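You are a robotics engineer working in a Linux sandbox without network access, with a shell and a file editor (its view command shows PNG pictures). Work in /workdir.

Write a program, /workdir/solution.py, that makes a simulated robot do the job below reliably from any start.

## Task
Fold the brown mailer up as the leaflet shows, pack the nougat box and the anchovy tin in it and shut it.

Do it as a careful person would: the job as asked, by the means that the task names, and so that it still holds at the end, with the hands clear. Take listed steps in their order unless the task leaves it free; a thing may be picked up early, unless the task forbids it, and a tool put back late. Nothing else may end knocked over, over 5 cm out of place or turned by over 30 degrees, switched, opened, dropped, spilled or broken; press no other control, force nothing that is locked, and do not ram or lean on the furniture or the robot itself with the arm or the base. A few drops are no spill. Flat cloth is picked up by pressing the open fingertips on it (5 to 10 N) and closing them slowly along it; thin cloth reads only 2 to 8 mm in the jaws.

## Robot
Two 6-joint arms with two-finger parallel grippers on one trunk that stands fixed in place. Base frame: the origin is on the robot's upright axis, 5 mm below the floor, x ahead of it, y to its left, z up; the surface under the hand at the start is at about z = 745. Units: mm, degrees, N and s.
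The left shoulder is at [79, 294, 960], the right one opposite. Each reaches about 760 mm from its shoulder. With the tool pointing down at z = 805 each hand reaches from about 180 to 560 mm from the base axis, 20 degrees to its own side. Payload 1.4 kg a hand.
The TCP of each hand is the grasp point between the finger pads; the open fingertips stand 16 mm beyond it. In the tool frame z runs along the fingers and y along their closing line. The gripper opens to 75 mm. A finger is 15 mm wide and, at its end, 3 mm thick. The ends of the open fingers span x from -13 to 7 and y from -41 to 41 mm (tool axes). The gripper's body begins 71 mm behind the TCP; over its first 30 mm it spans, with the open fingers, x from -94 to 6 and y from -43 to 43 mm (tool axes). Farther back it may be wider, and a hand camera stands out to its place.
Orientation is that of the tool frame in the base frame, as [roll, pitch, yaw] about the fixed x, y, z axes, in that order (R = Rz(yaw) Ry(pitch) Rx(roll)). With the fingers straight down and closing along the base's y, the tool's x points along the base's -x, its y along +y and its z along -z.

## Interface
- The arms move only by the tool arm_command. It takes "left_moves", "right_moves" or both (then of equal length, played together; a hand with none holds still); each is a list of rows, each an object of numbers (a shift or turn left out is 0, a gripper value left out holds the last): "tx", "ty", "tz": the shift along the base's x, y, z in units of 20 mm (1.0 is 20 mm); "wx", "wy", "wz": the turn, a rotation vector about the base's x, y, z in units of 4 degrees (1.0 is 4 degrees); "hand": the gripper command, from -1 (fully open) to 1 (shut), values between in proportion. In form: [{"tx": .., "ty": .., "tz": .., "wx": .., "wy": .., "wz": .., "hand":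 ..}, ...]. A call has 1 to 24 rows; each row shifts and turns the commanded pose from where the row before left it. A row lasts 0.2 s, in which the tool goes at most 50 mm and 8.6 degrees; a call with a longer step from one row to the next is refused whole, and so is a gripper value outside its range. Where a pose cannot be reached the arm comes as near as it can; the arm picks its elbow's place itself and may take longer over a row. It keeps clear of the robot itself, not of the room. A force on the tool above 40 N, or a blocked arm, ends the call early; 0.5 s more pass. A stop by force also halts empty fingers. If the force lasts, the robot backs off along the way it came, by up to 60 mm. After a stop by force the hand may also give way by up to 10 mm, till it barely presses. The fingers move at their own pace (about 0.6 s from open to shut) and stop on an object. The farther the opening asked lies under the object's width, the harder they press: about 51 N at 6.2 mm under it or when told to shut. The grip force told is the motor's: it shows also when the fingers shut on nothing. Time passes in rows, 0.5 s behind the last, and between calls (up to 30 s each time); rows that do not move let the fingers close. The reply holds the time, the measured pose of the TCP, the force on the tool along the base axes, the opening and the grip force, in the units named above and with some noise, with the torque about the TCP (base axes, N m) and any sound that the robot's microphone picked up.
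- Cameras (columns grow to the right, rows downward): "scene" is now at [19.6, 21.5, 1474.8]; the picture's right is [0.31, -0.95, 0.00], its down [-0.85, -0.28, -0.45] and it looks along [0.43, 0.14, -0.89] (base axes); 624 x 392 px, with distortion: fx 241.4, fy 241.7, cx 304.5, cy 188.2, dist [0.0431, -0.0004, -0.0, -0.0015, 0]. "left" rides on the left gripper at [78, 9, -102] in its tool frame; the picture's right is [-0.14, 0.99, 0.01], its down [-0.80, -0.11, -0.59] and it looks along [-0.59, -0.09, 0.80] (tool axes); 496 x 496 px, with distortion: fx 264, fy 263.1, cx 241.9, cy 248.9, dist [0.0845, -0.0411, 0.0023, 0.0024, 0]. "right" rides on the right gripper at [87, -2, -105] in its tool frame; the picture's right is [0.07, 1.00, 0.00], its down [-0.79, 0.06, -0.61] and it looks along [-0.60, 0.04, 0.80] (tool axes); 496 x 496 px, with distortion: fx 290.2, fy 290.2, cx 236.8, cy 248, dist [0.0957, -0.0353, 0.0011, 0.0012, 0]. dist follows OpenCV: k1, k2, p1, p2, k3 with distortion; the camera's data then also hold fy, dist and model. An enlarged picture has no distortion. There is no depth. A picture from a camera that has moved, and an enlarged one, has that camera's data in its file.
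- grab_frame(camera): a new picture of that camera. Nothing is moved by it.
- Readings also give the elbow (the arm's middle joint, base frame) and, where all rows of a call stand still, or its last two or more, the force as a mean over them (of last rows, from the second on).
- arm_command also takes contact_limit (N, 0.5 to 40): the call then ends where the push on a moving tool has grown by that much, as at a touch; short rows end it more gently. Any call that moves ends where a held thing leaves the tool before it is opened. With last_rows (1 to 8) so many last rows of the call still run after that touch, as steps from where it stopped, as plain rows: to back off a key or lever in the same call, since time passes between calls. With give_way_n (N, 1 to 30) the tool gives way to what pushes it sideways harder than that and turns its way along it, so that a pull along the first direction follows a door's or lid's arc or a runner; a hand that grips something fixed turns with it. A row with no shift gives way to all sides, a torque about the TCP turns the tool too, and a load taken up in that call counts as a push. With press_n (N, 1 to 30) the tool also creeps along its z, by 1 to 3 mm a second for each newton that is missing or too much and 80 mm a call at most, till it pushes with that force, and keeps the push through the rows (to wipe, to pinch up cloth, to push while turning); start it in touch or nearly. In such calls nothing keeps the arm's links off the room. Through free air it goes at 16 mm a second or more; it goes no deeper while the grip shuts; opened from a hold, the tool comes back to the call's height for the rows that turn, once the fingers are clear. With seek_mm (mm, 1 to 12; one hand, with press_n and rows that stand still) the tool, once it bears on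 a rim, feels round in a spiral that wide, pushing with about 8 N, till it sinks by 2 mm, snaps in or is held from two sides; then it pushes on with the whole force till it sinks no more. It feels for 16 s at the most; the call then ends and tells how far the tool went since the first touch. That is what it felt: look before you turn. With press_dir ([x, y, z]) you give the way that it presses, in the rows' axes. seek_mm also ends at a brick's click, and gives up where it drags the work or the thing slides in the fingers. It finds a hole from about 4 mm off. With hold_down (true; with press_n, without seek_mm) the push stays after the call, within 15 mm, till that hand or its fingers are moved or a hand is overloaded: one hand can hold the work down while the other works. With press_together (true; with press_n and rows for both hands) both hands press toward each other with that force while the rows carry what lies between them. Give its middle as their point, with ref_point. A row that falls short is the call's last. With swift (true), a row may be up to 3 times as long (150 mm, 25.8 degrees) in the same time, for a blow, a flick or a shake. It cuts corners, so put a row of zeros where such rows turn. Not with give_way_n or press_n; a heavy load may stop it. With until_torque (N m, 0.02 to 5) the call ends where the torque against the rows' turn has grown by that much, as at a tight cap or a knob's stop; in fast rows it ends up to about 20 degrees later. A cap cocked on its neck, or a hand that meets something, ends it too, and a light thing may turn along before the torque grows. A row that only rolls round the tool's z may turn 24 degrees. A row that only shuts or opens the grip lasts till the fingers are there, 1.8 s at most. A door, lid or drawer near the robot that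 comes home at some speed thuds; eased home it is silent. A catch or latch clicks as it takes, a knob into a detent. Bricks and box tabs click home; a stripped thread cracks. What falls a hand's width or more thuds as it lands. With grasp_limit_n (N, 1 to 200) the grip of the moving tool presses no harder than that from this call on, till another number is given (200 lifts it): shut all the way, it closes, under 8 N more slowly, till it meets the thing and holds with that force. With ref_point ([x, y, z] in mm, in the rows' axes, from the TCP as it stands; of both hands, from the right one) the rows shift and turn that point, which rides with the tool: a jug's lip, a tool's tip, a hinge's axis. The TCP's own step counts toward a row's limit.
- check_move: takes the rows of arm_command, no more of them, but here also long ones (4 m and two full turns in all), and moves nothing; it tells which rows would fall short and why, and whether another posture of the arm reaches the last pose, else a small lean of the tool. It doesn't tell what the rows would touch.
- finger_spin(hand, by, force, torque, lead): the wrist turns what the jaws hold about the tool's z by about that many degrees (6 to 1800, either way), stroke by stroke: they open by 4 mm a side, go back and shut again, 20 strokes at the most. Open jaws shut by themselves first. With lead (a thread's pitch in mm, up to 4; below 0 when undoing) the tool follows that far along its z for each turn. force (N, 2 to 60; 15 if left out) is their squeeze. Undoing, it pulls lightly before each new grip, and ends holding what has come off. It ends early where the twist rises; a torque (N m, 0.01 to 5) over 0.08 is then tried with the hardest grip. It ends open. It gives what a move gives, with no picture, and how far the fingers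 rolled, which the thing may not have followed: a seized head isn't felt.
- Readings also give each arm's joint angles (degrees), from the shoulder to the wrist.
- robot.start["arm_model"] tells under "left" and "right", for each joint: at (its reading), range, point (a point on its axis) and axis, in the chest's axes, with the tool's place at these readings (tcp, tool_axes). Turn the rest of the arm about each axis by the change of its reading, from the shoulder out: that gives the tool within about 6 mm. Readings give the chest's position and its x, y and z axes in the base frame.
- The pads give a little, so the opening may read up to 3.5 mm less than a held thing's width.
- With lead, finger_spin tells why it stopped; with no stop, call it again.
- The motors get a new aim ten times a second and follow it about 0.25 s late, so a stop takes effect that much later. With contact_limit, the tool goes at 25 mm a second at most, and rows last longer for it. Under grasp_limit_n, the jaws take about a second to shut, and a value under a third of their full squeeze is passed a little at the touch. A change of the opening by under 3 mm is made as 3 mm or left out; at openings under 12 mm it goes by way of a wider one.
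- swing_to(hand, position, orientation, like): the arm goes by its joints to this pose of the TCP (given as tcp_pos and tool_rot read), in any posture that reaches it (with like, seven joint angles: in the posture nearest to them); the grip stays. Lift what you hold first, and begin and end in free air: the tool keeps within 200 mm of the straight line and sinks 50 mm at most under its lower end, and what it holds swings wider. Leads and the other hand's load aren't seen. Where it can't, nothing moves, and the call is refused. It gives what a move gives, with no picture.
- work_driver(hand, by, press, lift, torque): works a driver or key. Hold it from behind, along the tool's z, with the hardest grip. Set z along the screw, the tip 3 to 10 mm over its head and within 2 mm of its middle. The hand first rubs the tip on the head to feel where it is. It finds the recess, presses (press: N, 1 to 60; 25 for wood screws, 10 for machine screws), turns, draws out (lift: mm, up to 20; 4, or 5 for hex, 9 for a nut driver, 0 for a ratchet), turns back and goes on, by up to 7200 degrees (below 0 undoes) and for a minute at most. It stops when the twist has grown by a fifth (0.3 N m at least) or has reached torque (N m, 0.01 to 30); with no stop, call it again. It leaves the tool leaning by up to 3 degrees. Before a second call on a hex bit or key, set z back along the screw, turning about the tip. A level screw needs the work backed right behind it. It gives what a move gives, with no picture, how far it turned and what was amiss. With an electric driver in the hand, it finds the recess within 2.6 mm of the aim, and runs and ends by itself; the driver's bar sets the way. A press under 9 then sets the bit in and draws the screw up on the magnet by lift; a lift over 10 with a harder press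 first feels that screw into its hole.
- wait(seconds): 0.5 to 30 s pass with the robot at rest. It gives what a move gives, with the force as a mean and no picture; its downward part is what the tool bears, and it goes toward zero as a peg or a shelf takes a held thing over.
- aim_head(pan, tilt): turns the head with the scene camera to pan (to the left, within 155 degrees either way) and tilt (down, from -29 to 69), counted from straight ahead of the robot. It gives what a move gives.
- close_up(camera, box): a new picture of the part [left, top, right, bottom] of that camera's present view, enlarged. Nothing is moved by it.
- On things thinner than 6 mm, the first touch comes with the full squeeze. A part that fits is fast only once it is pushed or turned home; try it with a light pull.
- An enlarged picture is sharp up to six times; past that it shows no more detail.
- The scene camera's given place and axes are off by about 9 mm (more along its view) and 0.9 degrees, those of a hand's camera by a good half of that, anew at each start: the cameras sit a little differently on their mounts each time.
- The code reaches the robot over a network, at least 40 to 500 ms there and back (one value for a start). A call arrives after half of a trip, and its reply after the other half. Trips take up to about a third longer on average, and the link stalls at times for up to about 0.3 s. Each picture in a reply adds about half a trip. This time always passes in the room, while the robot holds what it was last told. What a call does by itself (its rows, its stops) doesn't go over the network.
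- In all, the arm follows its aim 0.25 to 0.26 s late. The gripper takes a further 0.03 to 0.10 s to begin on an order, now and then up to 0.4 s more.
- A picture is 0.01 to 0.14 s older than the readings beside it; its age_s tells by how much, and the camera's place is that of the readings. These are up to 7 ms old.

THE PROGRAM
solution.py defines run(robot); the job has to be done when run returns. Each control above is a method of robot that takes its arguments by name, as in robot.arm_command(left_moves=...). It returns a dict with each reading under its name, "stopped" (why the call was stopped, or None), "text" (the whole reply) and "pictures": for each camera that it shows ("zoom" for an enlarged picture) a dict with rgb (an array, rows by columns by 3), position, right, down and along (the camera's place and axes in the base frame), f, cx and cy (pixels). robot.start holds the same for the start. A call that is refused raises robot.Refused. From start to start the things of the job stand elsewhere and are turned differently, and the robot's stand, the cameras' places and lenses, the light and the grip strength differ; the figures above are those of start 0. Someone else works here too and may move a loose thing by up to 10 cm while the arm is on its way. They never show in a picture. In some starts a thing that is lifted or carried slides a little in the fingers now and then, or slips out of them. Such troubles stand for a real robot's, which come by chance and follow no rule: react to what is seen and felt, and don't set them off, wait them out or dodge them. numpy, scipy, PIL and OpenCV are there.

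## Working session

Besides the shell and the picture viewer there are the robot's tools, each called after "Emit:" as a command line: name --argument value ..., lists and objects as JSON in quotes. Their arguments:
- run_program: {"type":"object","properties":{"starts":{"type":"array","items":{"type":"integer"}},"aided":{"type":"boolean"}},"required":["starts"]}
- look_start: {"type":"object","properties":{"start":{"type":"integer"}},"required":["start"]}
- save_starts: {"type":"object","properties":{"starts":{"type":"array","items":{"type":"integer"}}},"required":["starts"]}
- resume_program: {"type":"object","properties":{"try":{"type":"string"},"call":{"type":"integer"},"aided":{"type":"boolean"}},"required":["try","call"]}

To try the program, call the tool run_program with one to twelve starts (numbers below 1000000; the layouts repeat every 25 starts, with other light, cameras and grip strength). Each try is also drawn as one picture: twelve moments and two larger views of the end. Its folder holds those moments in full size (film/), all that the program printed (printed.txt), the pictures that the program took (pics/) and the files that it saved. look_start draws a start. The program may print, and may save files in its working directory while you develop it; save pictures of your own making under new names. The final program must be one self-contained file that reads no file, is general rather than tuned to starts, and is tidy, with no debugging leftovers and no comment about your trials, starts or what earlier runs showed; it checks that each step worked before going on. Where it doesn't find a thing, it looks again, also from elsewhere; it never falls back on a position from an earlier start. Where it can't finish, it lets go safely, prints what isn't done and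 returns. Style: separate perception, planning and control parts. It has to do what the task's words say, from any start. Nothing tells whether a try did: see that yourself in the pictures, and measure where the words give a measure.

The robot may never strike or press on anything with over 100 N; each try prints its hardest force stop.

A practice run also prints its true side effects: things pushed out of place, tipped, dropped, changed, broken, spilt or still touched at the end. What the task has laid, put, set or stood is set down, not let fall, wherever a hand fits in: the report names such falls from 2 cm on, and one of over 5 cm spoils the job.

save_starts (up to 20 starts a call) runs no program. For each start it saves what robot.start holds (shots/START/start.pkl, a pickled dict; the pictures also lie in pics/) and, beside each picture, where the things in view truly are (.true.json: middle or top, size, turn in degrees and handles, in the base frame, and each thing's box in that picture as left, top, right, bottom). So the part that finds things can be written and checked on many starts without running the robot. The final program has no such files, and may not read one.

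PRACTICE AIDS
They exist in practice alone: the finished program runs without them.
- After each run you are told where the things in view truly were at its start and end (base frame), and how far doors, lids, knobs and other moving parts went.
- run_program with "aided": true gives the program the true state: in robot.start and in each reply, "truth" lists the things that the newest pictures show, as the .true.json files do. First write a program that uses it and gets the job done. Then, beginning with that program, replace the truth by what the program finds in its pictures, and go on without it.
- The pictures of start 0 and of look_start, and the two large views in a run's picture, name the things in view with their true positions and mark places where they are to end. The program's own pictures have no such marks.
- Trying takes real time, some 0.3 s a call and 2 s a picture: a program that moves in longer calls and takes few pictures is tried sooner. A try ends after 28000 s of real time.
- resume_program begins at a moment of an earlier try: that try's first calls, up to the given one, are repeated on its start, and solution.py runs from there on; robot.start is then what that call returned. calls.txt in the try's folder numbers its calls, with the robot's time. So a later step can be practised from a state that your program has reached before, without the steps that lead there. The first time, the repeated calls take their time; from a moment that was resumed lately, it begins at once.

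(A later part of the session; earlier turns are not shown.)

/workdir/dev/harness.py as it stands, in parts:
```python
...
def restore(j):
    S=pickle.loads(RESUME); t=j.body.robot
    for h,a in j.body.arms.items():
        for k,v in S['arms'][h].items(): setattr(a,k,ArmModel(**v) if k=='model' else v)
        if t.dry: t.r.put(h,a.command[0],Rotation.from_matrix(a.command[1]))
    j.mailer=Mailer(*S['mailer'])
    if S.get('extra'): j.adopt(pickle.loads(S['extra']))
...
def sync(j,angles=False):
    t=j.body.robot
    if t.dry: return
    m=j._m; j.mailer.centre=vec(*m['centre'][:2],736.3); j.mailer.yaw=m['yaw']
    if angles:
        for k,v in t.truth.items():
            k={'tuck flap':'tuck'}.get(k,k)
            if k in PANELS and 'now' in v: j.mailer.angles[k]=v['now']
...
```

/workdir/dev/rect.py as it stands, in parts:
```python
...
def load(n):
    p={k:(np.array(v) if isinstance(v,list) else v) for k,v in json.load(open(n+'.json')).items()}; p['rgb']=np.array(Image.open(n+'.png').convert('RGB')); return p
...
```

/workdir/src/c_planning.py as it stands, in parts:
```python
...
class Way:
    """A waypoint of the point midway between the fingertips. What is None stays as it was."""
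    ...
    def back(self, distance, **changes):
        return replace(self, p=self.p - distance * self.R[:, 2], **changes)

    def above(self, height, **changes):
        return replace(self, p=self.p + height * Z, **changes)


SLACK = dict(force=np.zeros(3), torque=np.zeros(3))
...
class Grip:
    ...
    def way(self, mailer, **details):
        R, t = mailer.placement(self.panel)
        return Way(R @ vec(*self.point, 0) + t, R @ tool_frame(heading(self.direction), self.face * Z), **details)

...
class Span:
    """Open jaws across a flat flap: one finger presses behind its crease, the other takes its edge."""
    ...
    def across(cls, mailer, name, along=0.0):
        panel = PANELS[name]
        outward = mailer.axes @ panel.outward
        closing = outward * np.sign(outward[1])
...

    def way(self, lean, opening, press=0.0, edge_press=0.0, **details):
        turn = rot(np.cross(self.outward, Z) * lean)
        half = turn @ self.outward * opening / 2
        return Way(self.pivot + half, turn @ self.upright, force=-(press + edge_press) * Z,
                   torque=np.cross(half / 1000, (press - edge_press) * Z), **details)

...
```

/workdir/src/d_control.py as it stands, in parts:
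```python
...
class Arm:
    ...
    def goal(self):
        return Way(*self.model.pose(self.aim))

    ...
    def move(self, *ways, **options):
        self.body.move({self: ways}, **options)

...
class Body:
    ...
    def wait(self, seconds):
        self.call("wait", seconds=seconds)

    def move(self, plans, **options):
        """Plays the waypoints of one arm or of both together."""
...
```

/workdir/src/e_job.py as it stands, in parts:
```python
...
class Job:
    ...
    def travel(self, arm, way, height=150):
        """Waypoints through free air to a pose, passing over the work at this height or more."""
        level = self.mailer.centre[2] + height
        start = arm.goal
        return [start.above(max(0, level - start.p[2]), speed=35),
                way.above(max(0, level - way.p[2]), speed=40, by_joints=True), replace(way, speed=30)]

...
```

```bash
cd /workdir && cat src/c_planning.py src/d_control.py src/e_job.py
```

```text
# ======================================================================================
# Planning
# ======================================================================================

class Trouble(Exception):
    """A step could not be done or did not work."""


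@dataclass
class Way:
    """A waypoint of the point midway between the fingertips. What is None stays as it was."""
    p: np.ndarray = None
    R: np.ndarray = None
    force: np.ndarray = None  # what the hand is to exert there
    torque: np.ndarray = None
    width: float = None
    speed: float = 25  # mm a row
    turn: float = 6  # degrees a row
    rows: int = 1
    by_joints: bool = False

    def back(self, distance, **changes):
        return replace(self, p=self.p - distance * self.R[:, 2], **changes)

    def above(self, height, **changes):
        return replace(self, p=self.p + height * Z, **changes)


SLACK = dict(force=np.zeros(3), torque=np.zeros(3))
READY = {"left": vec(290, 350, 950), "right": vec(290, -240, 950)}


@dataclass
class Grip:
    """A hold on a panel's two faces: where the fingertips lie and point in the flat blank."""
    panel: str
    point: tuple
    direction: float
    face: int  # 1 if the tool's y points out of the panel's inner face, else -1

    def way(self, mailer, **details):
        R, t = mailer.placement(self.panel)
        return Way(R @ vec(*self.point, 0) + t, R @ tool_frame(heading(self.direction), self.face * Z), **details)

    def path(self, first, last, force=None, torque=None, start=SLACK, step=5):
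        """Carries the panel from one state of the mailer to another while the load changes evenly."""
        turn = wrap(last.yaw - first.yaw)
        change = {name: last.angles[name] - angle for name, angle in first.angles.items()}
        count = int(max(abs(turn), np.linalg.norm(last.centre - first.centre) / 3, *map(abs, change.values())) / step) + 1
        load = dict(force=np.zeros(3) if force is None else force, torque=np.zeros(3) if torque is None else torque)
        ways = []
        for t in np.arange(1, count + 1) / count:
            state = Mailer(first.centre + t * (last.centre - first.centre), first.yaw + t * turn,
                           {name: angle + t * change[name] for name, angle in first.angles.items()})
            ways.append(self.way(state, **{key: start[key] + t * (load[key] - start[key]) for key in load}))
        return ways


@dataclass
class Span:
    """Open jaws across a flat flap: one finger presses behind its crease, the other takes its edge."""
    pivot: np.ndarray
    outward: np.ndarray
    upright: np.ndarray
    depth: float

    @classmethod
    def across(cls, mailer, name, along=0.0):
        panel = PANELS[name]
        outward = mailer.axes @ panel.outward
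        closing = outward * np.sign(outward[1])
        pivot = mailer.at(*(panel.crease - 7 * panel.outward + along * panel.axis + CARD / 2 * Z))
        return cls(pivot, outward, rot(-10 * closing) @ tool_frame(-Z, closing), max((panel.outline - panel.crease) @ panel.outward))

    def way(self, lean, opening, press=0.0, edge_press=0.0, **details):
        turn = rot(np.cross(self.outward, Z) * lean)
        half = turn @ self.outward * opening / 2
        return Way(self.pivot + half, turn @ self.upright, force=-(press + edge_press) * Z,
                   torque=np.cross(half / 1000, (press - edge_press) * Z), **details)

    def swing(self, first, last, opening, press, step=4.5):
        return [self.way(lean, opening, press) for lean in np.linspace(first, last, int(abs(last - first) / step) + 2)[1:]]


# ======================================================================================
# Control
# ======================================================================================

class Arm:
    """Turns waypoints into command rows that allow for the joints' friction and softness."""

    def __init__(self, body, hand):
        self.body, self.hand, self.model = body, hand, ArmModel(hand)
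        self.width = body.readings[f"{hand}_grip_width"]
        self.start_from(*self.read_pose())

    def start_from(self, p, R):
        self.command = (p, R)
        self.aim = inverse(self.hand, p, R)
        self.trend, self.load = np.zeros(6), np.zeros(6)

    def read_pose(self):
        readings = self.body.readings
        return (vec(*readings[f"{self.hand}_tcp_pos"]),
                Rotation.from_euler("xyz", readings[f"{self.hand}_tool_rot"], degrees=True).as_matrix())

    @property
    def joints(self):
        return inverse(self.hand, *self.read_pose())

    @property
    def opening(self):
        return self.body.readings[f"{self.hand}_grip_width"]

    @property
    def here(self):
        return Way(*self.model.pose(self.joints))

    @property
    def goal(self):
        return Way(*self.model.pose(self.aim))

    @property
    def loaded(self):
        return dict(force=self.load[:3], torque=self.load[3:])

    def reach(self, p, R):
        q = self.model.joints(p, R)
        if q is None:
            raise Trouble(f"the {self.hand} hand cannot reach {np.round(p)}")
        return q

    def samples(self, ways):
        """Joint angles, load and opening for each row along the waypoints."""
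        samples = []
        (p0, R0), q0, load0, width0 = self.model.pose(self.aim), self.aim, self.load, self.width
        for way in ways:
            p, R = p0 if way.p is None else way.p, R0 if way.R is None else way.R
            load = np.r_[load0[:3] if way.force is None else way.force, load0[3:] if way.torque is None else way.torque]
            width = width0 if way.width is None else way.width
            q, turn = self.reach(p, R), rotvec(R @ R0.T)
            count = max(way.rows, np.linalg.norm(p - p0) / way.speed, np.linalg.norm(turn) / way.turn,
                        way.by_joints * np.linalg.norm(q - q0) / 7)
            count = int(np.ceil(count))
            for t in np.arange(1, count + 1) / count:
                between = q0 + t * (q - q0) if way.by_joints else self.reach(p0 + t * (p - p0), rot(t * turn) @ R0)
                samples.append((between, load0 + t * (load - load0), width0 + t * (width - width0)))
            p0, R0, q0, load0, width0 = p, R, q, load, width
        return samples

    def row(self, q, load, width):
        self.trend = np.clip(self.trend + (q - self.aim) / 0.12, -1, 1)
        self.aim, self.load, self.width = q, load, width
        lead = JOINT_FRICTION * self.trend - JOINT_SAG + np.degrees(jacobian(self.hand, q).T @ load / JOINT_STIFFNESS)
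        p, R = forward(self.hand, np.clip(q + lead, JOINT_LOW + 0.7, JOINT_HIGH - 0.7))
        shift, turn = p - self.command[0], rotvec(R @ self.command[1].T)
        share = 1 / max(1, np.linalg.norm(shift) / 49, np.linalg.norm(turn) / 8.4)
        shift, turn = share * shift, share * turn
        self.command = (self.command[0] + shift, rot(turn) @ self.command[1])
        values = (*shift / 20, *turn / 4, np.clip(1 - width / 37.5, -1, 1))
        return dict(zip(("tx", "ty", "tz", "wx", "wy", "wz", "hand"), map(float, values)))

    def move(self, *ways, **options):
        self.body.move({self: ways}, **options)

    def insist(self, direction, rounds, most=16):
        """Holds the pose, and pushes harder along a direction while the hand stays short of it."""
        for _ in range(rounds):
            short = (self.goal.p - self.here.p) @ direction
            extra = np.clip(0.25 * (short - np.clip(short, -3, 1)), -3, min(3, most - self.load[:3] @ direction))
            self.move(Way(force=self.load[:3] + extra * direction, rows=2), Way(rows=2))


class Body:
    """The robot: its latest readings and its two arms."""

    def __init__(self, robot):
        self.robot, self.readings = robot, robot.start
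        self.arms = {hand: Arm(self, hand) for hand in SIDE}

    def call(self, control, **arguments):
        try:
            reply = getattr(self.robot, control)(**arguments)
        except self.robot.Refused as refusal:
            raise Trouble(f"{control} was refused: {refusal}") from None
        if "left_tcp_pos" in reply:
            self.readings = reply
        return reply

    def wait(self, seconds):
        self.call("wait", seconds=seconds)

    def move(self, plans, **options):
        """Plays the waypoints of one arm or of both together."""
        samples = {arm: arm.samples(ways) for arm, ways in plans.items()}
        length = max(map(len, samples.values()))
        for first in range(0, length, 24):
            rows = {f"{arm.hand}_moves": [arm.row(*s[min(i, len(s) - 1)]) for i in range(first, min(length, first + 24))]
                    for arm, s in samples.items()}
            reply = self.call("arm_command", **rows, **options)
            if reply["stopped"]:
                for arm in plans:
                    arm.start_from(*arm.read_pose())
                raise Trouble(f"the move was stopped: {reply['stopped']}")

    def home(self, arm):
        """Swings to the ready pose, which also makes the commanded pose known exactly."""
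        self.call("swing_to", hand=arm.hand, position=READY[arm.hand].tolist(), orientation=[180, 0, 180])
        arm.start_from(READY[arm.hand], DOWN)


# ======================================================================================
# The job
# ======================================================================================

CREASE_SET = 0.6  # a crease that is held bent for some seconds keeps this share of the bend


class Job:
    def __init__(self, robot):
        self.body = Body(robot)
        self.left, self.right = self.body.arms["left"], self.body.arms["right"]
        self.mailer = None

    # --- Basic moves

    def travel(self, arm, way, height=150):
        """Waypoints through free air to a pose, passing over the work at this height or more."""
        level = self.mailer.centre[2] + height
        start = arm.goal
        return [start.above(max(0, level - start.p[2]), speed=35),
                way.above(max(0, level - way.p[2]), speed=40, by_joints=True), replace(way, speed=30)]

    def rest(self, *arms):
        self.body.move({arm: self.travel(arm, Way(READY[arm.hand], DOWN)) for arm in arms})

    def press(self, arm, way, force=20):
        arm.move(*self.travel(arm, way.above(15)), replace(way, speed=6), Way(force=-force * Z, rows=4))

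    def lift_off(self, arm):
        arm.move(Way(rows=4, **SLACK), arm.goal.above(15, speed=8))

    def take(self, arm, grip, opening=55, approach=45):
        """Closes the jaws on a panel's faces."""
        way = grip.way(self.mailer, width=opening, **SLACK)
        arm.move(way.back(approach), replace(way, speed=12), Way(width=0, rows=5), Way(rows=3), grasp_limit_n=35)
        if not 0.8 < arm.opening < 9:
            raise Trouble(f"the jaws missed the {grip.panel}")

    def carry(self, arm, grip, state, **load):
        state = self.mailer.folded(state) if isinstance(state, dict) else state
        arm.move(*grip.path(self.mailer, state, start=arm.loaded, **load))
        self.mailer = state

    def let_go(self, arm, opening=40, retreat=45):
        arm.move(Way(width=opening, rows=4, **SLACK), Way(rows=2), arm.goal.back(retreat, speed=15))

    def pry_up(self, arm, name, strokes, along=0.0):
        """Raises a flat flap off the table by rocking the spanning jaws about the finger at its crease."""
        span = Span.across(self.mailer, name, along)
        down = span.way(-3, 75, width=75)
        arm.move(*self.travel(arm, down.above(12)), Way(), replace(down, speed=4), span.way(-3, 75, 22, 3, rows=3), Way())
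        angle = 0
        for count, stroke in enumerate(strokes):
            lean, press, edge_press, grip = (-1, 24, 0, 8) if count else (-3, 22, 3, 11)
            arm.move(span.way(lean, span.depth * cos(angle) + 4, press, edge_press, width=0), Way(rows=8), grasp_limit_n=grip)
            opening = arm.opening
            arm.move(*span.swing(lean, stroke, opening, 24, 4.5 if count else 2.5))
            self.body.wait(4)
            self.note(f"stroke {opening} {self.body.readings['left_ft_force']}", arm, 1)
            angle += 0.85 * (CREASE_SET * (angle + stroke) - angle)
            arm.move(*span.swing(stroke, stroke / 2, opening, 18), span.way(stroke / 2, 72, 16, width=72, rows=2),
                     *span.swing(stroke / 2, 0, 72, 16))
        arm.move(Way(rows=3, **SLACK), arm.goal.above(8, speed=4), arm.goal.above(65, speed=20))
        return angle

    # --- The folds

    def raise_front_wall(self):
        arm, name = self.left, "front wall"
        self.pry_up(arm, name, (10, 32, 55, 55), along=35)
        self.note("pried", arm, 1)
        self.mailer.angles[name] = 62
        grip = Grip(name, (-35, -80), 68, 1)
        self.take(arm, grip)
        self.note("taken", arm, 1)
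        self.carry(arm, grip, {name: 143}, force=-11 * Z, torque=0.5 * self.mailer.axes @ PANELS[name].axis)
        self.note("over", arm, 1)
        self.body.wait(8)
        self.carry(arm, grip, {name: 86})
        self.let_go(arm)
        self.note("done", arm, 2)

    def raise_back_wall(self):
        arm, holder = self.left, self.right
        self.pry_up(arm, "tuck", (10, 32, 55, 55))
        self.note("pried", arm, 1)
        self.press(holder, Way(self.mailer.at(-10, -18, CARD / 2), self.mailer.axes @ rot(-28 * Y) @ DOWN, width=0), 22)
        self.note("holder", holder)
        self.mailer.angles["tuck"] = 55
        grip = Grip("tuck", (0, 247), -75, -1)
        self.take(arm, grip)
        self.note("tucktaken", arm, 1)
        self.zfold()

    def zfold(self):
        arm, holder = self.left, self.right
        grip = Grip("tuck", (0, 247), -75, -1)

        def bend(wall, lid, tuck, pull, slope=None):
            slope = wall + lid if slope is None else slope
            along = self.mailer.axes @ vec(0, cos(slope), sin(slope))
            self.carry(arm, grip, {"back wall": wall, "lid": lid, "tuck": tuck}, force=pull * along)
            self.note(f"b{wall}", arm, 1)
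            return -along

        bend(8, 2, 55, 8)
        bend(50, 10, 55, 10)
        self.body.wait(5)
        bend(12, -19, 42, 0)
        arm.insist(bend(55, -83, 65, -9, 5), 3)
        self.note("tent", arm, 2)
        bend(95, -85, 35, -6)
        arm.insist(bend(141, -80, 0, -9), 6)
        self.note("held", arm, 2)
        bend(85, -48, 0, 0)
        self.let_go(arm)
        self.lift_off(holder)
        self.rest(arm, holder)
        self.note("zdone", arm, 3)
```

```bash
cd /workdir && cat dev/harness.py dev/b.sh dev/exp/f1.py dev/exp/f3.py dev/mont.py dev/calls.py; cat dev/dry2.py
```

```text
import pickle, sys, time, traceback
np.set_printoptions(precision=1, suppress=True, linewidth=220)
class Tap:
    """logs all calls"""
    def __init__(s,robot): s.r=robot; s.start=robot.start; s.Refused=robot.Refused; s.log=[]; s.truth={}; s.last=robot.start; s.tag=None; s.dry=hasattr(type(robot),'put')
    def __getattr__(s,n):
        def f(**k):
            r=getattr(s.r,n)(**k); e={a:b for a,b in r.items() if a!='pictures'}; e['call']=n; e['kw']=k
            if 'left_tcp_pos' in r: s.last=r
            for t in r.get('truth',[]) or []: s.truth[t['name'].replace('brown mailer ','')]=t
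            if n in('grab_frame','close_up'):
                p=dict(r['pictures']['zoom' if n=='close_up' else k['camera']]); p['cam']=k['camera']; p['tag']=s.tag or f"{k['camera'][0]}#{len(s.log)+1}"; e['pic']=p; e['state']={a:b for a,b in s.last.items() if a not in('pictures','text','truth')}
            if n=='arm_command':
                odd=[l for l in r['text'].split('\n') if l and not l.startswith(('time_s','left_','right_','chest','head','left joints','right joints','stops so far'))]
                if odd: print('NOTE',len(s.log)+1,str(odd)[:330])
            s.log.append(e); return r
        return f
def proj(p,P):
    P=np.atleast_2d(P)-p['position']; z=P@p['along']; x=P@p['right']/z; y=P@p['down']/z
    return np.c_[p['cx']+p['f']*x,p['cy']+p.get('fy',p['f'])*y]
def short(k): return ''.join(w[0] for w in k.split())
def note(self,tag,arm=None,pics=0):
    t=self.body.robot; s=f'{tag} #{len(t.log)} t{t.last["time_s"]:.0f}'
    if t.dry: return
    if arm is not None:
        h,g=arm.here,arm.goal; s+=f' {arm.hand[0]} e{h.p-g.p}{rotvec(h.R@g.R.T)} F{arm.load[:3]} w{arm.opening}'
    if pics:
        t.truth={}; cams=[arm.hand] if pics==1 else ['left','right']
        for c in cams: t.tag=f'{c[0]}_{tag}'; t.grab_frame(camera=c)
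        if pics>2:
            if not hasattr(self,'_sc'): t.tag='scene'; self._sc=t.grab_frame(camera='scene')['pictures']['scene']
            u=proj(self._sc,np.vstack([self.mailer.outline(n) for n in PANELS])); t.tag='s_'+tag
            t.close_up(camera='scene',box=[float(v) for v in (*(u.min(0)-8),*(u.max(0)+8))])
        t.tag=None; m=t.truth.get('brown mailer')
        if m: s+=f" | {m['centre']} {m['yaw']}"+(f" tilt{m['tilt']}" if m['tilt'] else ''); self._m=m
        s+=' '+' '.join(f"{short(k)}={v['now']:.0f}" for k,v in sorted(t.truth.items()) if abs(v.get('now',0))>=1)
    t.log[-1]['job']=snapshot(self); t.log[-1]['note']=tag
    print(s.replace('  ',' ').replace('[ ','['))
Job.note=note
def snapshot(j):
    t=j.body.robot; n=max([i+1 for i,e in enumerate(t.log) if 'left_tcp_pos' in e] or [0])
    return dict(call=n,arms={h:dict({k:getattr(a,k) for k in('command','aim','trend','load','width')},model=vars(a.model).copy()) for h,a in j.body.arms.items()},
        mailer=(j.mailer.centre.copy(),j.mailer.yaw,dict(j.mailer.angles)) if j.mailer else None,extra=pickle.dumps(j.export()) if hasattr(j,'export') else None)
def restore(j):
    S=pickle.loads(RESUME); t=j.body.robot
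    for h,a in j.body.arms.items():
        for k,v in S['arms'][h].items(): setattr(a,k,ArmModel(**v) if k=='model' else v)
        if t.dry: t.r.put(h,a.command[0],Rotation.from_matrix(a.command[1]))
    j.mailer=Mailer(*S['mailer'])
    if S.get('extra'): j.adopt(pickle.loads(S['extra']))
def aided16(j):
    j.left.model=ArmModel('left',vec(-0.16,-1.94,1.42,-0.75,-0.39,3.55),vec(2.63,5.15,-3.27),vec(1.04,.03,1,.27))
    j.right.model=ArmModel('right',vec(-0.05,-2.28,0.48,-2.08,-2.27,-0.7),vec(-13.45,7.07,-4.2),vec(1.64,-.73,.7,.01))
def sync(j,angles=False):
    t=j.body.robot
    if t.dry: return
    m=j._m; j.mailer.centre=vec(*m['centre'][:2],736.3); j.mailer.yaw=m['yaw']
    if angles:
        for k,v in t.truth.items():
            k={'tuck flap':'tuck'}.get(k,k)
            if k in PANELS and 'now' in v: j.mailer.angles[k]=v['now']
def run(robot):
    so=sys.stdout; sys.stdout=open('out.txt','w'); t=Tap(robot)
    try: go(Job(t))
    except Exception: print("EXC",repr(sys.exc_info()[1]),[f"{f.name}:{f.line[:60]}" for f in traceback.extract_tb(sys.exc_info()[2])[1:] if f.name not in("move","samples","reach","<dictcomp>")],file=so if t.dry else sys.stdout)
    finally: pickle.dump(t.log,open('log.pkl','wb')); sys.stdout.close(); sys.stdout=so
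#!/bin/bash
# build an experiment: dev/b.sh name [run-number note-tag]
cd /workdir; cat src/*.py dev/harness.py dev/exp/$1.py > solution.py
S=16
if [ -n "$2" ]; then S=$(ls -d runs/$2* | sed 's/.*start//'); python3 - $2 $3 <<'P'
import sys,glob,pickle
d=glob.glob(f'runs/{sys.argv[1]}*')[0]; L=pickle.load(open(d+'/log.pkl','rb')); e=[e for e in L if e.get('note')==sys.argv[2]][-1]
n=len(open(d+'/calls.txt').read().strip().split('\n')); last=int(open(d+'/calls.txt').read().strip().split('\n')[-1].split()[0])
open('solution.py','a').write(f"RESUME={pickle.dumps(e['job'])!r}\n"); print('resume',d[5:],e['job']['call']+last-len(L))
P
fi
python3 dev/dry2.py $((S%25))
def go(j):
    aided16(j); b=j.body; L,R=j.left,j.right
    b.call('aim_head',pan=5,tilt=62)
    for a in (L,R): b.home(a)
    j.mailer=Mailer(vec(385,-4,736.3),-90)
    w=Way(vec(465,285,739),rot(5*Z)@rot(-15*Y)@DOWN,width=75)
    L.move(*j.travel(L,w.above(60)),Way(rows=3)); j.note('tin0',L,1); t=b.robot.truth.get('anchovy tin',dict(centre=[465,285],yaw=5)); print(t)
    w=Way(vec(*t['centre'][:2],739),rot(t['yaw']*Z)@rot(-15*Y)@DOWN,width=75)
    L.move(w.above(30),replace(w,speed=8),Way(width=0),Way(rows=6),grasp_limit_n=12); j.note('tin',L)
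    w2=Way(vec(480,450,739),rot(-15*Y)@DOWN)
    L.move(L.goal.above(30),w2.above(30),replace(w2,speed=6),Way(width=75),Way(rows=4),w2.above(80))
    goal=Mailer(vec(405,90,736.3),0)
    for k in range(3):
        m=j.mailer; turn=np.clip(wrap(goal.yaw-m.yaw),-50,50); share=turn/wrap(goal.yaw-m.yaw) if abs(turn)>40 else 1; shift=(goal.centre-m.centre)*share
        if abs(turn)<4 and np.linalg.norm(shift)<10: break
        def way(a,t,f,fr=0):
            s=SIDE[a.hand]; d=heading(90*s+(t-.5)*turn); v=shift+np.cross(Z,d)*100*np.radians(turn)
            return Way(m.centre+t*shift+100*d+1.5*Z,rot((t-.5)*turn*.0*Z)@rot(vec(-18*s,-20,0))@DOWN,force=-f*Z+fr*unit(v),width=0)
        b.move({a:j.travel(a,way(a,0,0).above(15),80)+[replace(way(a,0,0),speed=5),replace(way(a,0,7),rows=3)] for a in(L,R)})
        b.move({a:[way(a,t,7,4.5) for t in np.linspace(0,1,22)]+[way(a,1,7,4.5)]*2 for a in(L,R)}); j.note('drag',L); j.note('drag',R)
        b.move({a:[replace(a.here,rows=3,**SLACK),a.here.above(70)] for a in(L,R)})
        j.mailer=Mailer(m.centre+shift,m.yaw+turn); j.note('dragged',L,2); sync(j)
    j.rest(L,R); j.note('station',L,3); sync(j)
    j.raise_front_wall(); sync(j)
    j.raise_back_wall()
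    b.wait(30); j.note('later',L,3)
def go(j):
    restore(j); b=j.body; L,R=j.left,j.right
    j.raise_front_wall(); sync(j)
    j.raise_back_wall()
    b.wait(30); j.note('later',L,3)
import sys,pickle,glob,numpy as np,cv2
from PIL import Image
def lastrun(k=-1): return sorted(glob.glob('/workdir/runs/*'),key=lambda s:int(s.split('/')[-1].split('_')[0]))[k]
def mont(ims,cols=3,out='/workdir/dev/m.png',labels=None,scale=1):
    h=max(i.shape[0] for i in ims); w=max(i.shape[1] for i in ims); rows=-(-len(ims)//cols)
    M=np.zeros((rows*h,cols*w,3),np.uint8)
    for k,i in enumerate(ims):
        y,x=k//cols*h,k%cols*w; M[y:y+i.shape[0],x:x+i.shape[1]]=i[...,:3]
        if labels: cv2.putText(M,str(labels[k]),(x+4,y+int(16/scale)),0,0.55/scale,(255,255,0),max(1,int(round(1/scale))),cv2.LINE_AA)
    if scale!=1: M=cv2.resize(M,None,fx=scale,fy=scale,interpolation=cv2.INTER_AREA if scale<1 else cv2.INTER_CUBIC)
    Image.fromarray(M).save(out)
if __name__=='__main__':
    import re
    L=pickle.load(open(lastrun()+'/log.pkl','rb'))
    pat=sys.argv[1]; cols=int(sys.argv[2]) if len(sys.argv)>2 else 3; sc=float(sys.argv[3]) if len(sys.argv)>3 else 1
    P=[e['pic'] for e in L if 'pic' in e and e['pic']['tag'] and re.search(pat,e['pic']['tag'])]
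    mont([p['rgb'] for p in P],cols,labels=[p['tag'] for p in P],scale=sc)
import sys,glob,pickle,numpy as np
d=glob.glob(f'/workdir/runs/{sys.argv[1]}*')[0]; L=pickle.load(open(d+'/log.pkl','rb'))
for i in range(int(sys.argv[3])-1,min(len(L),int(sys.argv[4]))):
    e=L[i]; h=sys.argv[2]
    if h+'_tcp_pos' in e: print(i+1,e['call'][:4],len(e['kw'].get(h+'_moves',[])),e['time_s'],*[e[h+k] for k in('_tcp_pos','_tool_rot','_ft_force','_torque','_grip_width','_grip_force')])
import sys,pickle,os,copy,numpy as np
from scipy.spatial.transform import Rotation as Rot
class Fake:
    class Refused(Exception): pass
    def __init__(s,S,G): s.start=pickle.load(open(f'/workdir/shots/{S}/start.pkl','rb')); s.s=copy.copy(s.start); s.s['text']=''; s.s['stopped']=None; s.G=G; s.n=0
    def put(s,h,p,R):
        s.s[h+'_tcp_pos']=list(p); s.s[h+'_tool_rot']=list(R.as_euler('xyz',degrees=True)); q=s.G['inverse'](h,np.array(p),R.as_matrix()); g=s.G['SIDE'][h]; s.s[h+'_joint angles']=[-g*q[0],q[1],0,q[2],q[3],90+g*q[4],g*q[5]]
    def arm_command(s,**k):
        for h in('left','right'):
            for r in k.get(h+'_moves',[]):
                s.s[h+'_grip_width']=max(55 if k.get('grasp_limit_n',99)<15 else 3,37.5*(1-r.get('hand',1)))
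                s.put(h,np.array(s.s[h+'_tcp_pos'])+[20*r.get(c,0) for c in('tx','ty','tz')],Rot.from_rotvec([4*r.get(c,0) for c in('wx','wy','wz')],degrees=True)*Rot.from_euler('xyz',s.s[h+'_tool_rot'],degrees=True))
        return copy.copy(s.s)
    def swing_to(s,hand,position,orientation,**k): s.put(hand,position,Rot.from_euler('xyz',orientation,degrees=True)); return copy.copy(s.s)
    def close_up(s,camera,box): return dict(pictures={'zoom':s.start['pictures'][camera]},text='')
    def __getattr__(s,n): return lambda **k: copy.copy(s.s)
sys.path.insert(0,'/workdir'); import solution; G=vars(solution); os.makedirs('/tmp/dry',exist_ok=True); os.chdir('/tmp/dry'); G['run'](Fake(int(sys.argv[1]),G)); print('dry done')
```

```bash
cd /workdir && ls runs/030_start16 runs/024_start16 && cat runs/030_start16/out.txt; echo; cat runs/029_start16/out.txt; echo; cat runs/027_start16/out.txt; echo; cat runs/024_start16/out.txt; cat dev/exp/f2.py
```

```text
runs/024_start16:
calls.txt
film
film.png
log.pkl
out.txt
pics
printed.txt
solution.py

runs/030_start16:
calls.txt
film
film.png
log.pkl
out.txt
pics
printed.txt
solution.py
stroke 63.8 [1.0, -2.7, 20.8] #5 t71 l e[-7.5 -1.1 -1.1][-0.3 1.2 -0.2] F[0.  0. -24.] w63.3 | [392.0, 91.0, 736.0] -9.0 fw=14
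stroke 61.6 [1.9, -0.2, 11.6] #10 t82 l e[-6.7 20.2 -17.9][4.6 0.1 0.5] F[0.  0. -24.] w0.0 | [391.0, 88.0, 736.0] -9.0 
stroke 45.1 [1.1, -4.1, 17.3] #15 t95 l e[-9.9  7. -23.1][4.4 2. 0.9] F[0.  0. -24.] w0.0 | [391.0, 87.0, 736.0] -9.0 
stroke 36.7 [1.1, -6.0, 18.8] #20 t109 l e[-10.4  3.6 -20. ][3.4 1.5 0.4] F[0.  0. -24.] w0.0 | [391.0, 87.0, 736.0] -9.0 
pried #23 t115 l e[2.6 -7.3 0.3][-1.1 -0.8 0.3] F[0. 0. 0.] w72.2 | [392.0, 88.0, 736.0] -9.0 
EXC Trouble('the jaws missed the front wall') ['go:j.raise_front_wall(); sync(j)', 'raise_front_wall:self.take(arm, grip)', 'take:raise Trouble(f"the jaws missed the {grip.panel}")']

stroke 60.8 #5 t71 l e[-6.2 -3.2 -0.4][-0.5 0.9 -0.2] F[0.  0. -17.] w59.9 | [392.0, 91.0, 736.0] -9.0 fw=13
stroke 59.4 #10 t84 l e[-6.5 -2.9 -1.6][0.2 0.6 0.1] F[0.  0. -17.] w56.6 | [393.0, 91.0, 736.0] -9.0 fw=34
stroke 42.8 #15 t96 l e[-5.8  5.1 -19.5][3.8 1. 0.8] F[0.  0. -17.] w0.0 | [393.0, 91.0, 736.0] -11.0 fw=10
stroke 39.2 #20 t110 l e[-6.6  6.5 -19. ][3.5 0.7 0.5] F[0.  0. -17.] w0.0 | [393.0, 87.0, 736.0] -12.0 fw=12
pried #23 t117 l e[4. -4.  1.5][-1.2 -0.6 0.1] F[0. 0. 0.] w74.5 | [394.0, 90.0, 736.0] -12.0 fw=12
EXC Trouble('the jaws missed the front wall') ['go:j.raise_front_wall(); sync(j)', 'raise_front_wall:self.take(arm, grip)', 'take:raise Trouble(f"the jaws missed the {grip.panel}")']

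1 f (16, 3, 10) w74.2 A(-2.2 -0.9) B(72.0 -3.3) g0 | w63.0 A(-1.0 -0.2) B(62.0 -2.3) g9 | w63.0 A(-1.0 -0.2) B(62.0 -2.3) g9 | w62.4 A(-2.5 -0.3) B(58.6 12.5) g6 0.0 15.2 [-1.  -2.  -0.3]
2 t (16, 3, 10) w74.5 A(-3.1 -4.2) B(71.4 -6.5) g0 | w57.1 A(0.7 -4.0) B(57.7 -5.8) g9 | w57.1 A(0.7 -4.1) B(57.8 -5.7) g10 | w56.6 A(-0.9 -2.9) B(54.5 8.7) g7 0.0 15.3 [ 1.   4.  -0.3]
3 f (22, 3, 10) w74.5 A(-1.5 -1.6) B(72.9 -3.8) g0 | w60.8 A(0.5 -0.9) B(61.3 -2.6) g13 | w60.8 A(0.5 -0.9) B(61.3 -2.6) g13 | w60.2 A(-1.9 -0.9) B(56.9 12.0) g10 0.4 15.6 [ 0.  -2.  -0.3]
4 t (22, 3, 10) w74.5 A(-5.0 -5.7) B(69.5 -7.9) g0 | w59.6 A(-1.2 -4.5) B(58.3 -6.2) g11 | w59.6 A(-1.2 -4.5) B(58.4 -6.2) g11 | w59.1 A(-2.9 -3.2) B(55.1 8.1) g8 0.0 15.1 [ 1.   5.  -0.3]
5 f (16, 3, 7) w74.2 A(-2.0 -0.8) B(72.1 -3.2) g0 | w62.2 A(-0.4 -0.5) B(61.7 -2.6) g6 | w62.2 A(-0.4 -0.5) B(61.7 -2.6) g6 | w51.0 A(1.7 -0.4) B(51.5 10.9) g0 0.5 0.0 [-1.  -2.  -0.3]
6 t (16, 3, 7) w74.5 A(-1.4 -4.5) B(73.1 -6.6) g0 | w59.1 A(1.0 -3.9) B(60.1 -5.7) g4 | w54.9 A(2.3 -4.0) B(57.2 -5.5) g9 | w54.3 A(1.0 -2.9) B(54.1 8.3) g6 0.5 15.1 [ 1.   4.  -0.3]
7 f (22, 4, 14) w74.2 A(-1.9 -2.2) B(72.3 -4.5) g0 | w63.3 A(-1.4 -1.0) B(61.9 -3.0) g12 | w63.3 A(-1.4 -1.0) B(61.9 -3.0) g13 | w63.0 A(-3.3 -0.9) B(58.3 12.3) g10 0.2 15.7 [ 0.  -2.  -0.3]
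8 t (22, 4, 14) w74.5 A(-3.1 -6.1) B(71.3 -8.1) g0 | w58.5 A(-0.3 -4.5) B(58.2 -6.2) g8 | w58.0 A(-0.1 -4.6) B(57.9 -6.3) g14 | w57.4 A(-1.7 -3.3) B(54.5 8.6) g11 0.6 16.0 [ 1.   4.  -0.3]
9 f (16, 3, 10) w74.5 A(-1.6 -0.6) B(72.8 -3.1) g0 | w61.0 A(1.0 -0.4) B(62.0 -2.4) g10 | w61.0 A(1.0 -0.4) B(62.0 -2.4) g9 | w60.5 A(-0.8 -0.3) B(58.4 12.2) g6 1.0 15.9 [ 0.  -3.  -0.3]
10 t (16, 3, 10) w74.5 A(-2.9 -4.0) B(71.5 -6.5) g0 | w57.1 A(2.0 -4.0) B(59.0 -5.7) g3 | w56.0 A(2.3 -4.0) B(58.3 -5.7) g9 | w55.4 A(0.6 -2.5) B(54.9 8.9) g6 1.2 16.4 [ 1.   4.  -0.3]
11 f (22, 3, 7) w74.5 A(-2.2 -2.2) B(72.2 -4.5) g0 | w61.6 A(-0.8 -0.9) B(60.7 -2.9) g14 | w59.4 A(0.9 -1.1) B(60.3 -2.7) g10 | w59.1 A(-1.5 -1.1) B(56.3 11.3) g8 1.6 16.6 [ 0.  -1.  -0.3]
12 t (22, 3, 7) w74.5 A(-2.6 -5.5) B(71.8 -7.4) g0 | w60.5 A(-0.5 -4.6) B(60.0 -6.2) g4 | w58.0 A(0.2 -4.6) B(58.2 -6.2) g9 | w57.4 A(-1.5 -3.3) B(54.7 8.0) g6 1.5 16.8 [ 1.   4.  -0.3]

tin #4 t14 l e[-1.3 -1.  0.5][0. 0.1 0. ] F[0. 0. 0.] w0.0
drag #7 t29 l e[-2.8 5.4 -0.9][1.1 0. 0.4] F[-2.9 0.7 -7. ] w0.0
drag #7 t29 r e[0. -4.7 0.6][-0.9 0.2 -0.3] F[2.1 2.1 -7. ] w0.0
dragged #8 t31 l e[13.5 -2.4 6. ][-0.8 -2.8 0.3] F[0. 0. 0.] w0.0 | [394.0, 44.0, 736.0] -52.0 
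drag #12 t41 l e[-6.3 4. -1.3][1. 0.8 0.1] F[-3.  0.3 -7. ] w0.0
drag #12 t41 r e[-3.6 0.  0.6][-0.2 1.  0.1] F[2.2 2. -7. ] w0.0
dragged #13 t42 l e[11.3 0.3 5.1][-0.4 -2.7 -0. ] F[0. 0. 0.] w0.0 | [400.0, 88.0, 736.0] -20.0 
drag #17 t51 l e[-2.8 3.9 -1.6][0.8 0.6 0.2] F[-3. -0.4 -7. ] w0.0
drag #17 t51 r e[-11.7 -0.4  0.6][-0.1 2.7 0.8] F[2.9 0.6 -7. ] w0.0
dragged #18 t53 l e[12.4 0.5 6.4][-0.3 -2.9 0.3] F[0. 0. 0.] w0.0 | [403.0, 96.0, 736.0] -10.0 
station #21 t56 l e[1.1 0.2 2.1][-0.1 -0.9 0.4] F[0. 0. 0.] w0.0 | [403.0, 96.0, 736.0] -10.0 
pinch #28 t65 l e[-3.7 -3.6 -0.3][-0.8 0.5 -0.1] F[0.  0. -19.] w59.4
stroke #29 t67 l e[-4.3 -3.2 -0.8][0.3 0.1 0. ] F[0.  0. -15.] w58.8 | [402.0, 94.0, 736.0] -10.0 fw=25
pinch #33 t75 l e[-3.1 -6.4 0.9][-1.6 0.6 -0.1] F[0.  0. -16.] w55.2
stroke #34 t78 l e[-3.7 -4.9 -0.8][0.5 1.1 -0.2] F[0.  0. -15.] w54.6 | [403.0, 94.0, 736.0] -10.0 fw=59
pinch #38 t89 l e[-2.1 -5.9 0.6][-1.5 0.3 -0.3] F[0.  0. -16.] w52.1
stroke #39 t92 l e[-2.1 -2.8 -2.7][0.7 0. -0.4] F[0.  0. -15.] w49.0 | [403.0, 93.0, 736.0] -10.0 fw=82
pried #43 t102 l e[3.4 -3.2 -0.7][-0.6 -0.4 0.1] F[0. 0. 0.] w74.5 | [403.0, 94.0, 736.0] -10.0 fw=45
taken #45 t108 l e[2.4 8.6 6.9][2.8 -0.9 -0.8] F[0. 0. 0.] w2.8 | [406.0, 110.0, 736.0] -10.0 fw=63
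over #47 t112 l e[3.4 2.5 2. ][0.6 0.3 0.6] F[0.  0. -11.] w2.8 | [408.0, 94.0, 736.0] -9.0 fw=141 lfe=-5 rfe=-5
held #54 t120 l e[-4.9 -6.  0.3][-0.6 0.4 -1. ] F[-2.8 -3.6 -4.7] w2.8 | [401.0, 82.0, 736.0] -11.0 fw=144 lfe=-17 rfe=-17
done #57 t126 l e[4.3 -4.8 1.5][-1. -0.9 -0.2] F[0. 0. 0.] w39.8 | [405.0, 83.0, 736.0] -11.0 fw=85 lfe=-4 rfe=-4
pinch #62 t134 l e[-2.3 3.1 -3.5][1. 0.5 0.1] F[0.  0. -19.] w56.6
stroke #63 t137 l e[-1.4 5.5 -3.5][0.5 0.3 0. ] F[0.  0. -15.] w52.9 | [406.0, 88.0, 736.0] -11.0 fw=85 tf=25
pinch #67 t145 l e[-1.  4.6 -3. ][1.3 0. 0.4] F[0.  0. -16.] w51.8
stroke #68 t148 l e[1.7 4.7 -2.6][-0.6 0.3 0.9] F[0.  0. -15.] w50.7 | [406.0, 87.0, 736.0] -11.0 fw=85 tf=64
pinch #72 t159 l e[-0.4 6.1 -3.1][1.6 0.3 0.6] F[0.  0. -16.] w49.3
stroke #73 t162 l e[0.5 1.9 -4.4][-0.9 0.5 0.5] F[0.  0. -15.] w41.4 | [407.0, 88.0, 736.0] -11.0 fw=85 tf=86
pried #77 t172 l e[5.8 1.6 1.3][0.2 -1.  0.1] F[0. 0. 0.] w75.0 | [406.0, 84.0, 736.0] -11.0 fw=84 tf=48
holder #80 t178 r e[-5.5 -0.7 -1.2][-0.7 0.4 0.6] F[0.  0. -22.] w0.0
taken #81 t184 l e[1.2 0.5 0.3][0.3 0.1 0.1] F[0. 0. 0.] w2.2 | [406.0, 84.0, 736.0] -11.0 fw=84 lfe=-4 l=1 rfe=-4 tf=54
b8 #83 t185 l e[2.4 7. -6.9][-2.  0.4 0.7] F[1.5 7.7 1.4] w2.2 | [406.0, 84.0, 736.0] -11.0 bw=6 fw=84 lfe=-4 l=4 rfe=-4 tf=52
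b48 #86 t188 l e[5. 1.5 7. ][-0.3 -0.8 -0.4] F[1. 5.2 8.5] w2.2 | [408.0, 87.0, 737.0] -12.0 bw=51 fw=84 lfe=-4 l=9 rfe=-4 tf=51
b10 #90 t197 l e[2.3 7.7 -5.7][3. 0.2 0.3] F[0. 0. 0.] w2.2 | [408.0, 89.0, 736.0] -11.0 bw=4 fw=84 lfe=-4 l=-4 rfe=-4 tf=42
b40 #93 t200 l e[5.5 15.1 1.6][2.7 -1.  0.7] F[-1.5 -7.7 1.4] w2.5 | [408.0, 89.0, 736.0] -11.0 bw=10 fw=84 lfe=-4 l=-4 rfe=-4 tf=38
b90 #96 t203 l e[11.4 20.5 11.8][2.8 -3.  1.3] F[-1.3 -6.5 -2.4] w2.2 | [408.0, 86.0, 736.0] -12.0 bw=35 fw=84 lfe=-4 l=10 rfe=-4 tf=3
b141 #99 t206 l e[3.4 -0.2 -8.9][0.7 -0.8 -1.2] F[-0.8 -4.3 -7.9] w2.2 | [408.0, 85.0, 736.0] -12.0 bw=30 fw=84 lfe=-4 l=89 rfe=-4 tf=-57
held #107 t215 l e[2.1 1.5 -0.7][0.3 -0.5 0.2] F[-4.2 2.9 2. ] w2.2 | [408.0, 85.0, 736.0] -12.0 bw=37 fw=84 lfe=-4 l=80 rfe=-4 tf=-55
b85 #110 t218 l e[5.1 3.1 -3.6][1.8 -0.4 0.5] F[0. 0. 0.] w2.2 | [408.0, 86.0, 736.0] -12.0 bw=22 fw=84 lfe=-4 l=51 rfe=-4 tf=-34
done #115 t227 l e[1.1 -1.2 1.3][0.2 -0.3 0.2] F[0. 0. 0.] w40.3 | [408.0, 86.0, 736.0] -12.0 bw=18 fw=84 lfe=-4 l=45 tf=-17
later #119 t258 l e[1.1 -1.2 1.3][0.2 -0.3 0.2] F[0. 0. 0.] w40.3 | [408.0, 86.0, 736.0] -12.0 bw=18 fw=84 lfe=-4 l=45 tf=-17
def go(j):
    restore(j); b=j.body; L,R=j.left,j.right; arm=L; t=b.robot
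    def look(tag,name):
        t.truth={}; t.tag=tag; t.close_up(camera='left',box=[120,130,360,260]); t.tag=None; t.grab_frame(camera='left')
        if t.dry: return 0
        j._m=t.truth['brown mailer']; return t.truth.get(name if name!='tuck' else 'tuck flap',{}).get('now')
    k=0
    for lean,fa,fb,g in ((-3,16,3,10),(-3,22,3,10),(-3,16,3,7),(-3,22,4,14),(-3,16,3,10),(-3,22,3,7)):
      for name,along in (('front wall',35),('tuck',0)):
        span=Span.across(j.mailer,name,along); down=span.way(lean,75,width=75); k+=1
        def tips():
            h=arm.here; w=arm.opening; o=h.R[:,1]*w/2*np.sign(span.outward[1]); A,B=h.p-o-span.pivot,h.p+o-span.pivot
            return 'w%.1f A(%.1f %.1f) B(%.1f %.1f) g%.0f'%(w,A@span.outward-5,A[2],B@span.outward-5,B[2],b.readings['left_grip_force'])
        arm.move(*j.travel(arm,down.above(12),12),Way(),replace(down,speed=4),span.way(lean,75,fa,fb,rows=3),Way()); s=tips()
        arm.move(span.way(lean,66 if name!='tuck' else 60,fa,fb,width=0),Way(rows=4),grasp_limit_n=g); s+=' | '+tips(); b.wait(1); s+=' | '+tips(); w=arm.opening
        a0=look(f'z{k}',name); c0=None if t.dry else j._m['centre']-j.mailer.centre
        arm.move(*span.swing(lean,12,w,fa)); s+=' | '+tips(); a=look(None,name)
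        print(k,name[0],(fa,fb,g),s,a0,a,c0)
        arm.move(*span.swing(12,lean,w,fa),span.way(lean,w,fa,fb),Way(rows=12))
        arm.move(span.way(lean,72,fa,0,width=72,rows=2),Way(rows=2),Way(rows=4,**SLACK),arm.goal.above(15,speed=5)); look(None,name); sync(j)
```

View /workdir/dev/leaf.png

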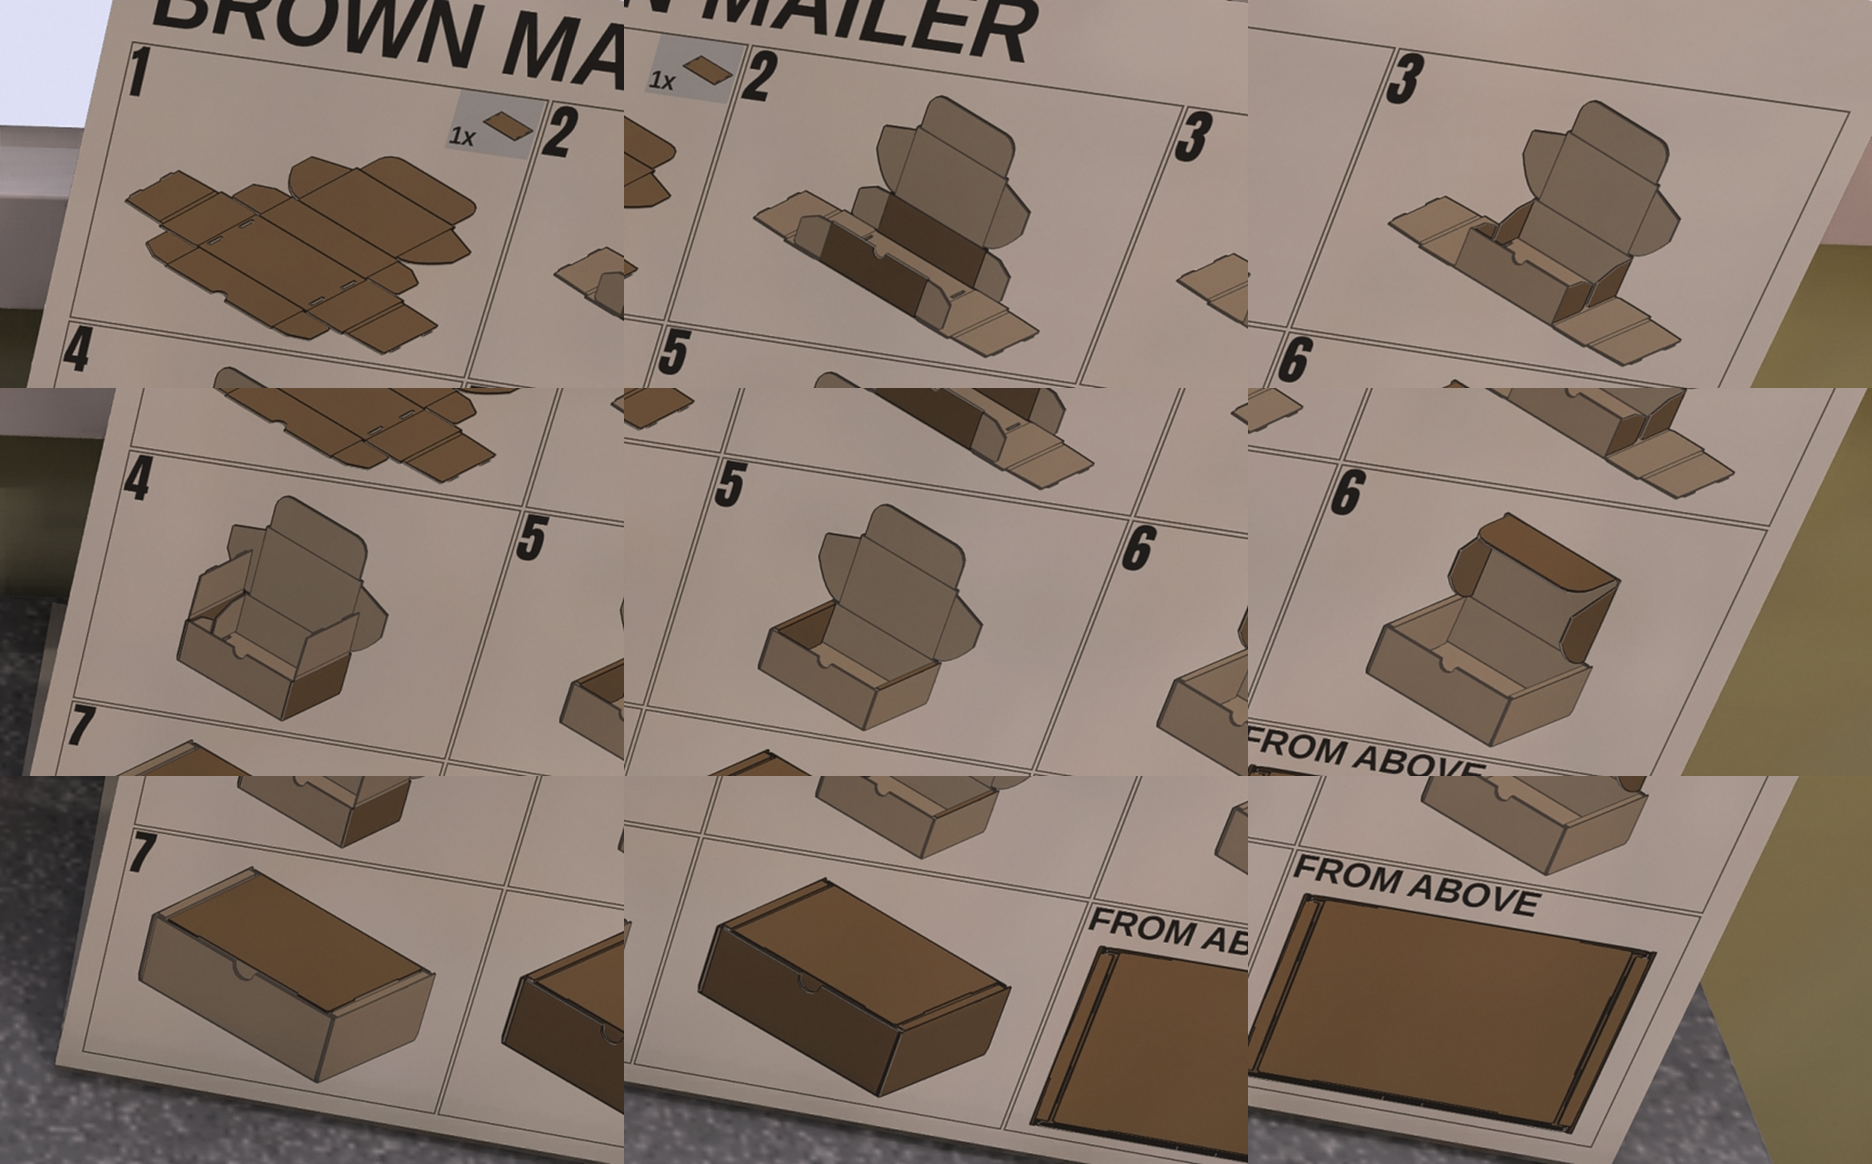

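```bash
cd /workdir && python3 - <<'P'
import pickle
L=pickle.load(open('runs/024_start16/log.pkl','rb'))
print([(i+1,e.get('note')) for i,e in enumerate(L) if e.get('note')])
print([ (i+1,e['call'][:4]) for i,e in enumerate(L)][72:84])
P
sed -n 72,84p runs/024_start16/calls.txt | cut -c1-150; grep -n "^def \|^#" dev/exp/e*.py | head -40
```

```text
[]
[(73, 'arm_'), (74, 'grab'), (75, 'wait'), (76, 'arm_'), (77, 'arm_'), (78, 'grab'), (79, 'arm_'), (80, 'arm_'), (81, 'arm_'), (82, 'grab'), (83, 'arm_'), (84, 'grab')]
72 158.7 s arm_command
73 161.7 s arm_command
74 161.8 s grab_frame
75 166.4 s wait
76 169.8 s arm_command
77 172.0 s arm_command
78 172.1 s grab_frame
79 177.5 s arm_command
80 178.5 s arm_command
81 184.1 s arm_command
82 184.1 s grab_frame
83 185.2 s arm_command
84 185.2 s grab_frame
dev/exp/e1.py:1:def run(robot):
dev/exp/e1.py:5:def go(b):
dev/exp/e10.py:1:def go(b):
dev/exp/e11.py:1:def go(b):
dev/exp/e12.py:1:def go(b):
dev/exp/e2.py:1:def go(b):
dev/exp/e3.py:1:def go(b):
dev/exp/e4.py:1:def go(b):
dev/exp/e5.py:1:def go(b):
dev/exp/e6.py:1:def go(b):
dev/exp/e7.py:1:def go(b):
dev/exp/e8.py:1:def go(b):
dev/exp/e9.py:1:def go(b):
```

```bash
cd /workdir && cat > dev/exp/f4.py <<'P'
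def go(j):
    restore(j); b=j.body; L,R=j.left,j.right; t=b.robot
    def look(arm,name):
        t.truth={}; t.grab_frame(camera=arm.hand)
        if t.dry: return 0
        j._m=t.truth['brown mailer']; return t.truth.get(name if name!='tuck' else 'tuck flap',{}).get('now')
    for arm,name,along,mode in ((L,'front wall',35,0),(L,'tuck',0,1)):
        span=Span.across(j.mailer,name,along); down=span.way(-3,75,width=75)
        def tips():
            h=arm.here; w=arm.opening; o=h.R[:,1]*w/2*np.sign(span.outward[1]); A=h.p-o-span.pivot
            return 'w%.1f A%.1f g%.1f'%(w,A@span.outward-7,b.readings[arm.hand+'_grip_force'])
        arm.move(*j.travel(arm,down.above(12)),Way(),replace(down,speed=4),span.way(-3,75,22,3,rows=3),Way())
        arm.move(span.way(-3,span.depth+4,22,3,width=0),Way(rows=8),grasp_limit_n=12); print(name,tips()); l0=-3
        for k,l in enumerate(range(2,58,5)):
            arm.move(span.way(l,arm.opening,22,rows=2),**(dict(grasp_limit_n=12+.2*(k%2+1)) if mode else {})); s=tips()
            if k%3==2: b.wait(3); s+=' / '+tips()+f' a{look(arm,name)}'
            print(l,s)
            if arm.opening<30: break
        arm.move(Way(width=72,rows=2),Way(rows=3,**SLACK),arm.goal.back(60)); print(look(arm,name)); sync(j)
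P
dev/b.sh f4 025 station
```

```text
resume 025_start16 23
dry done
```

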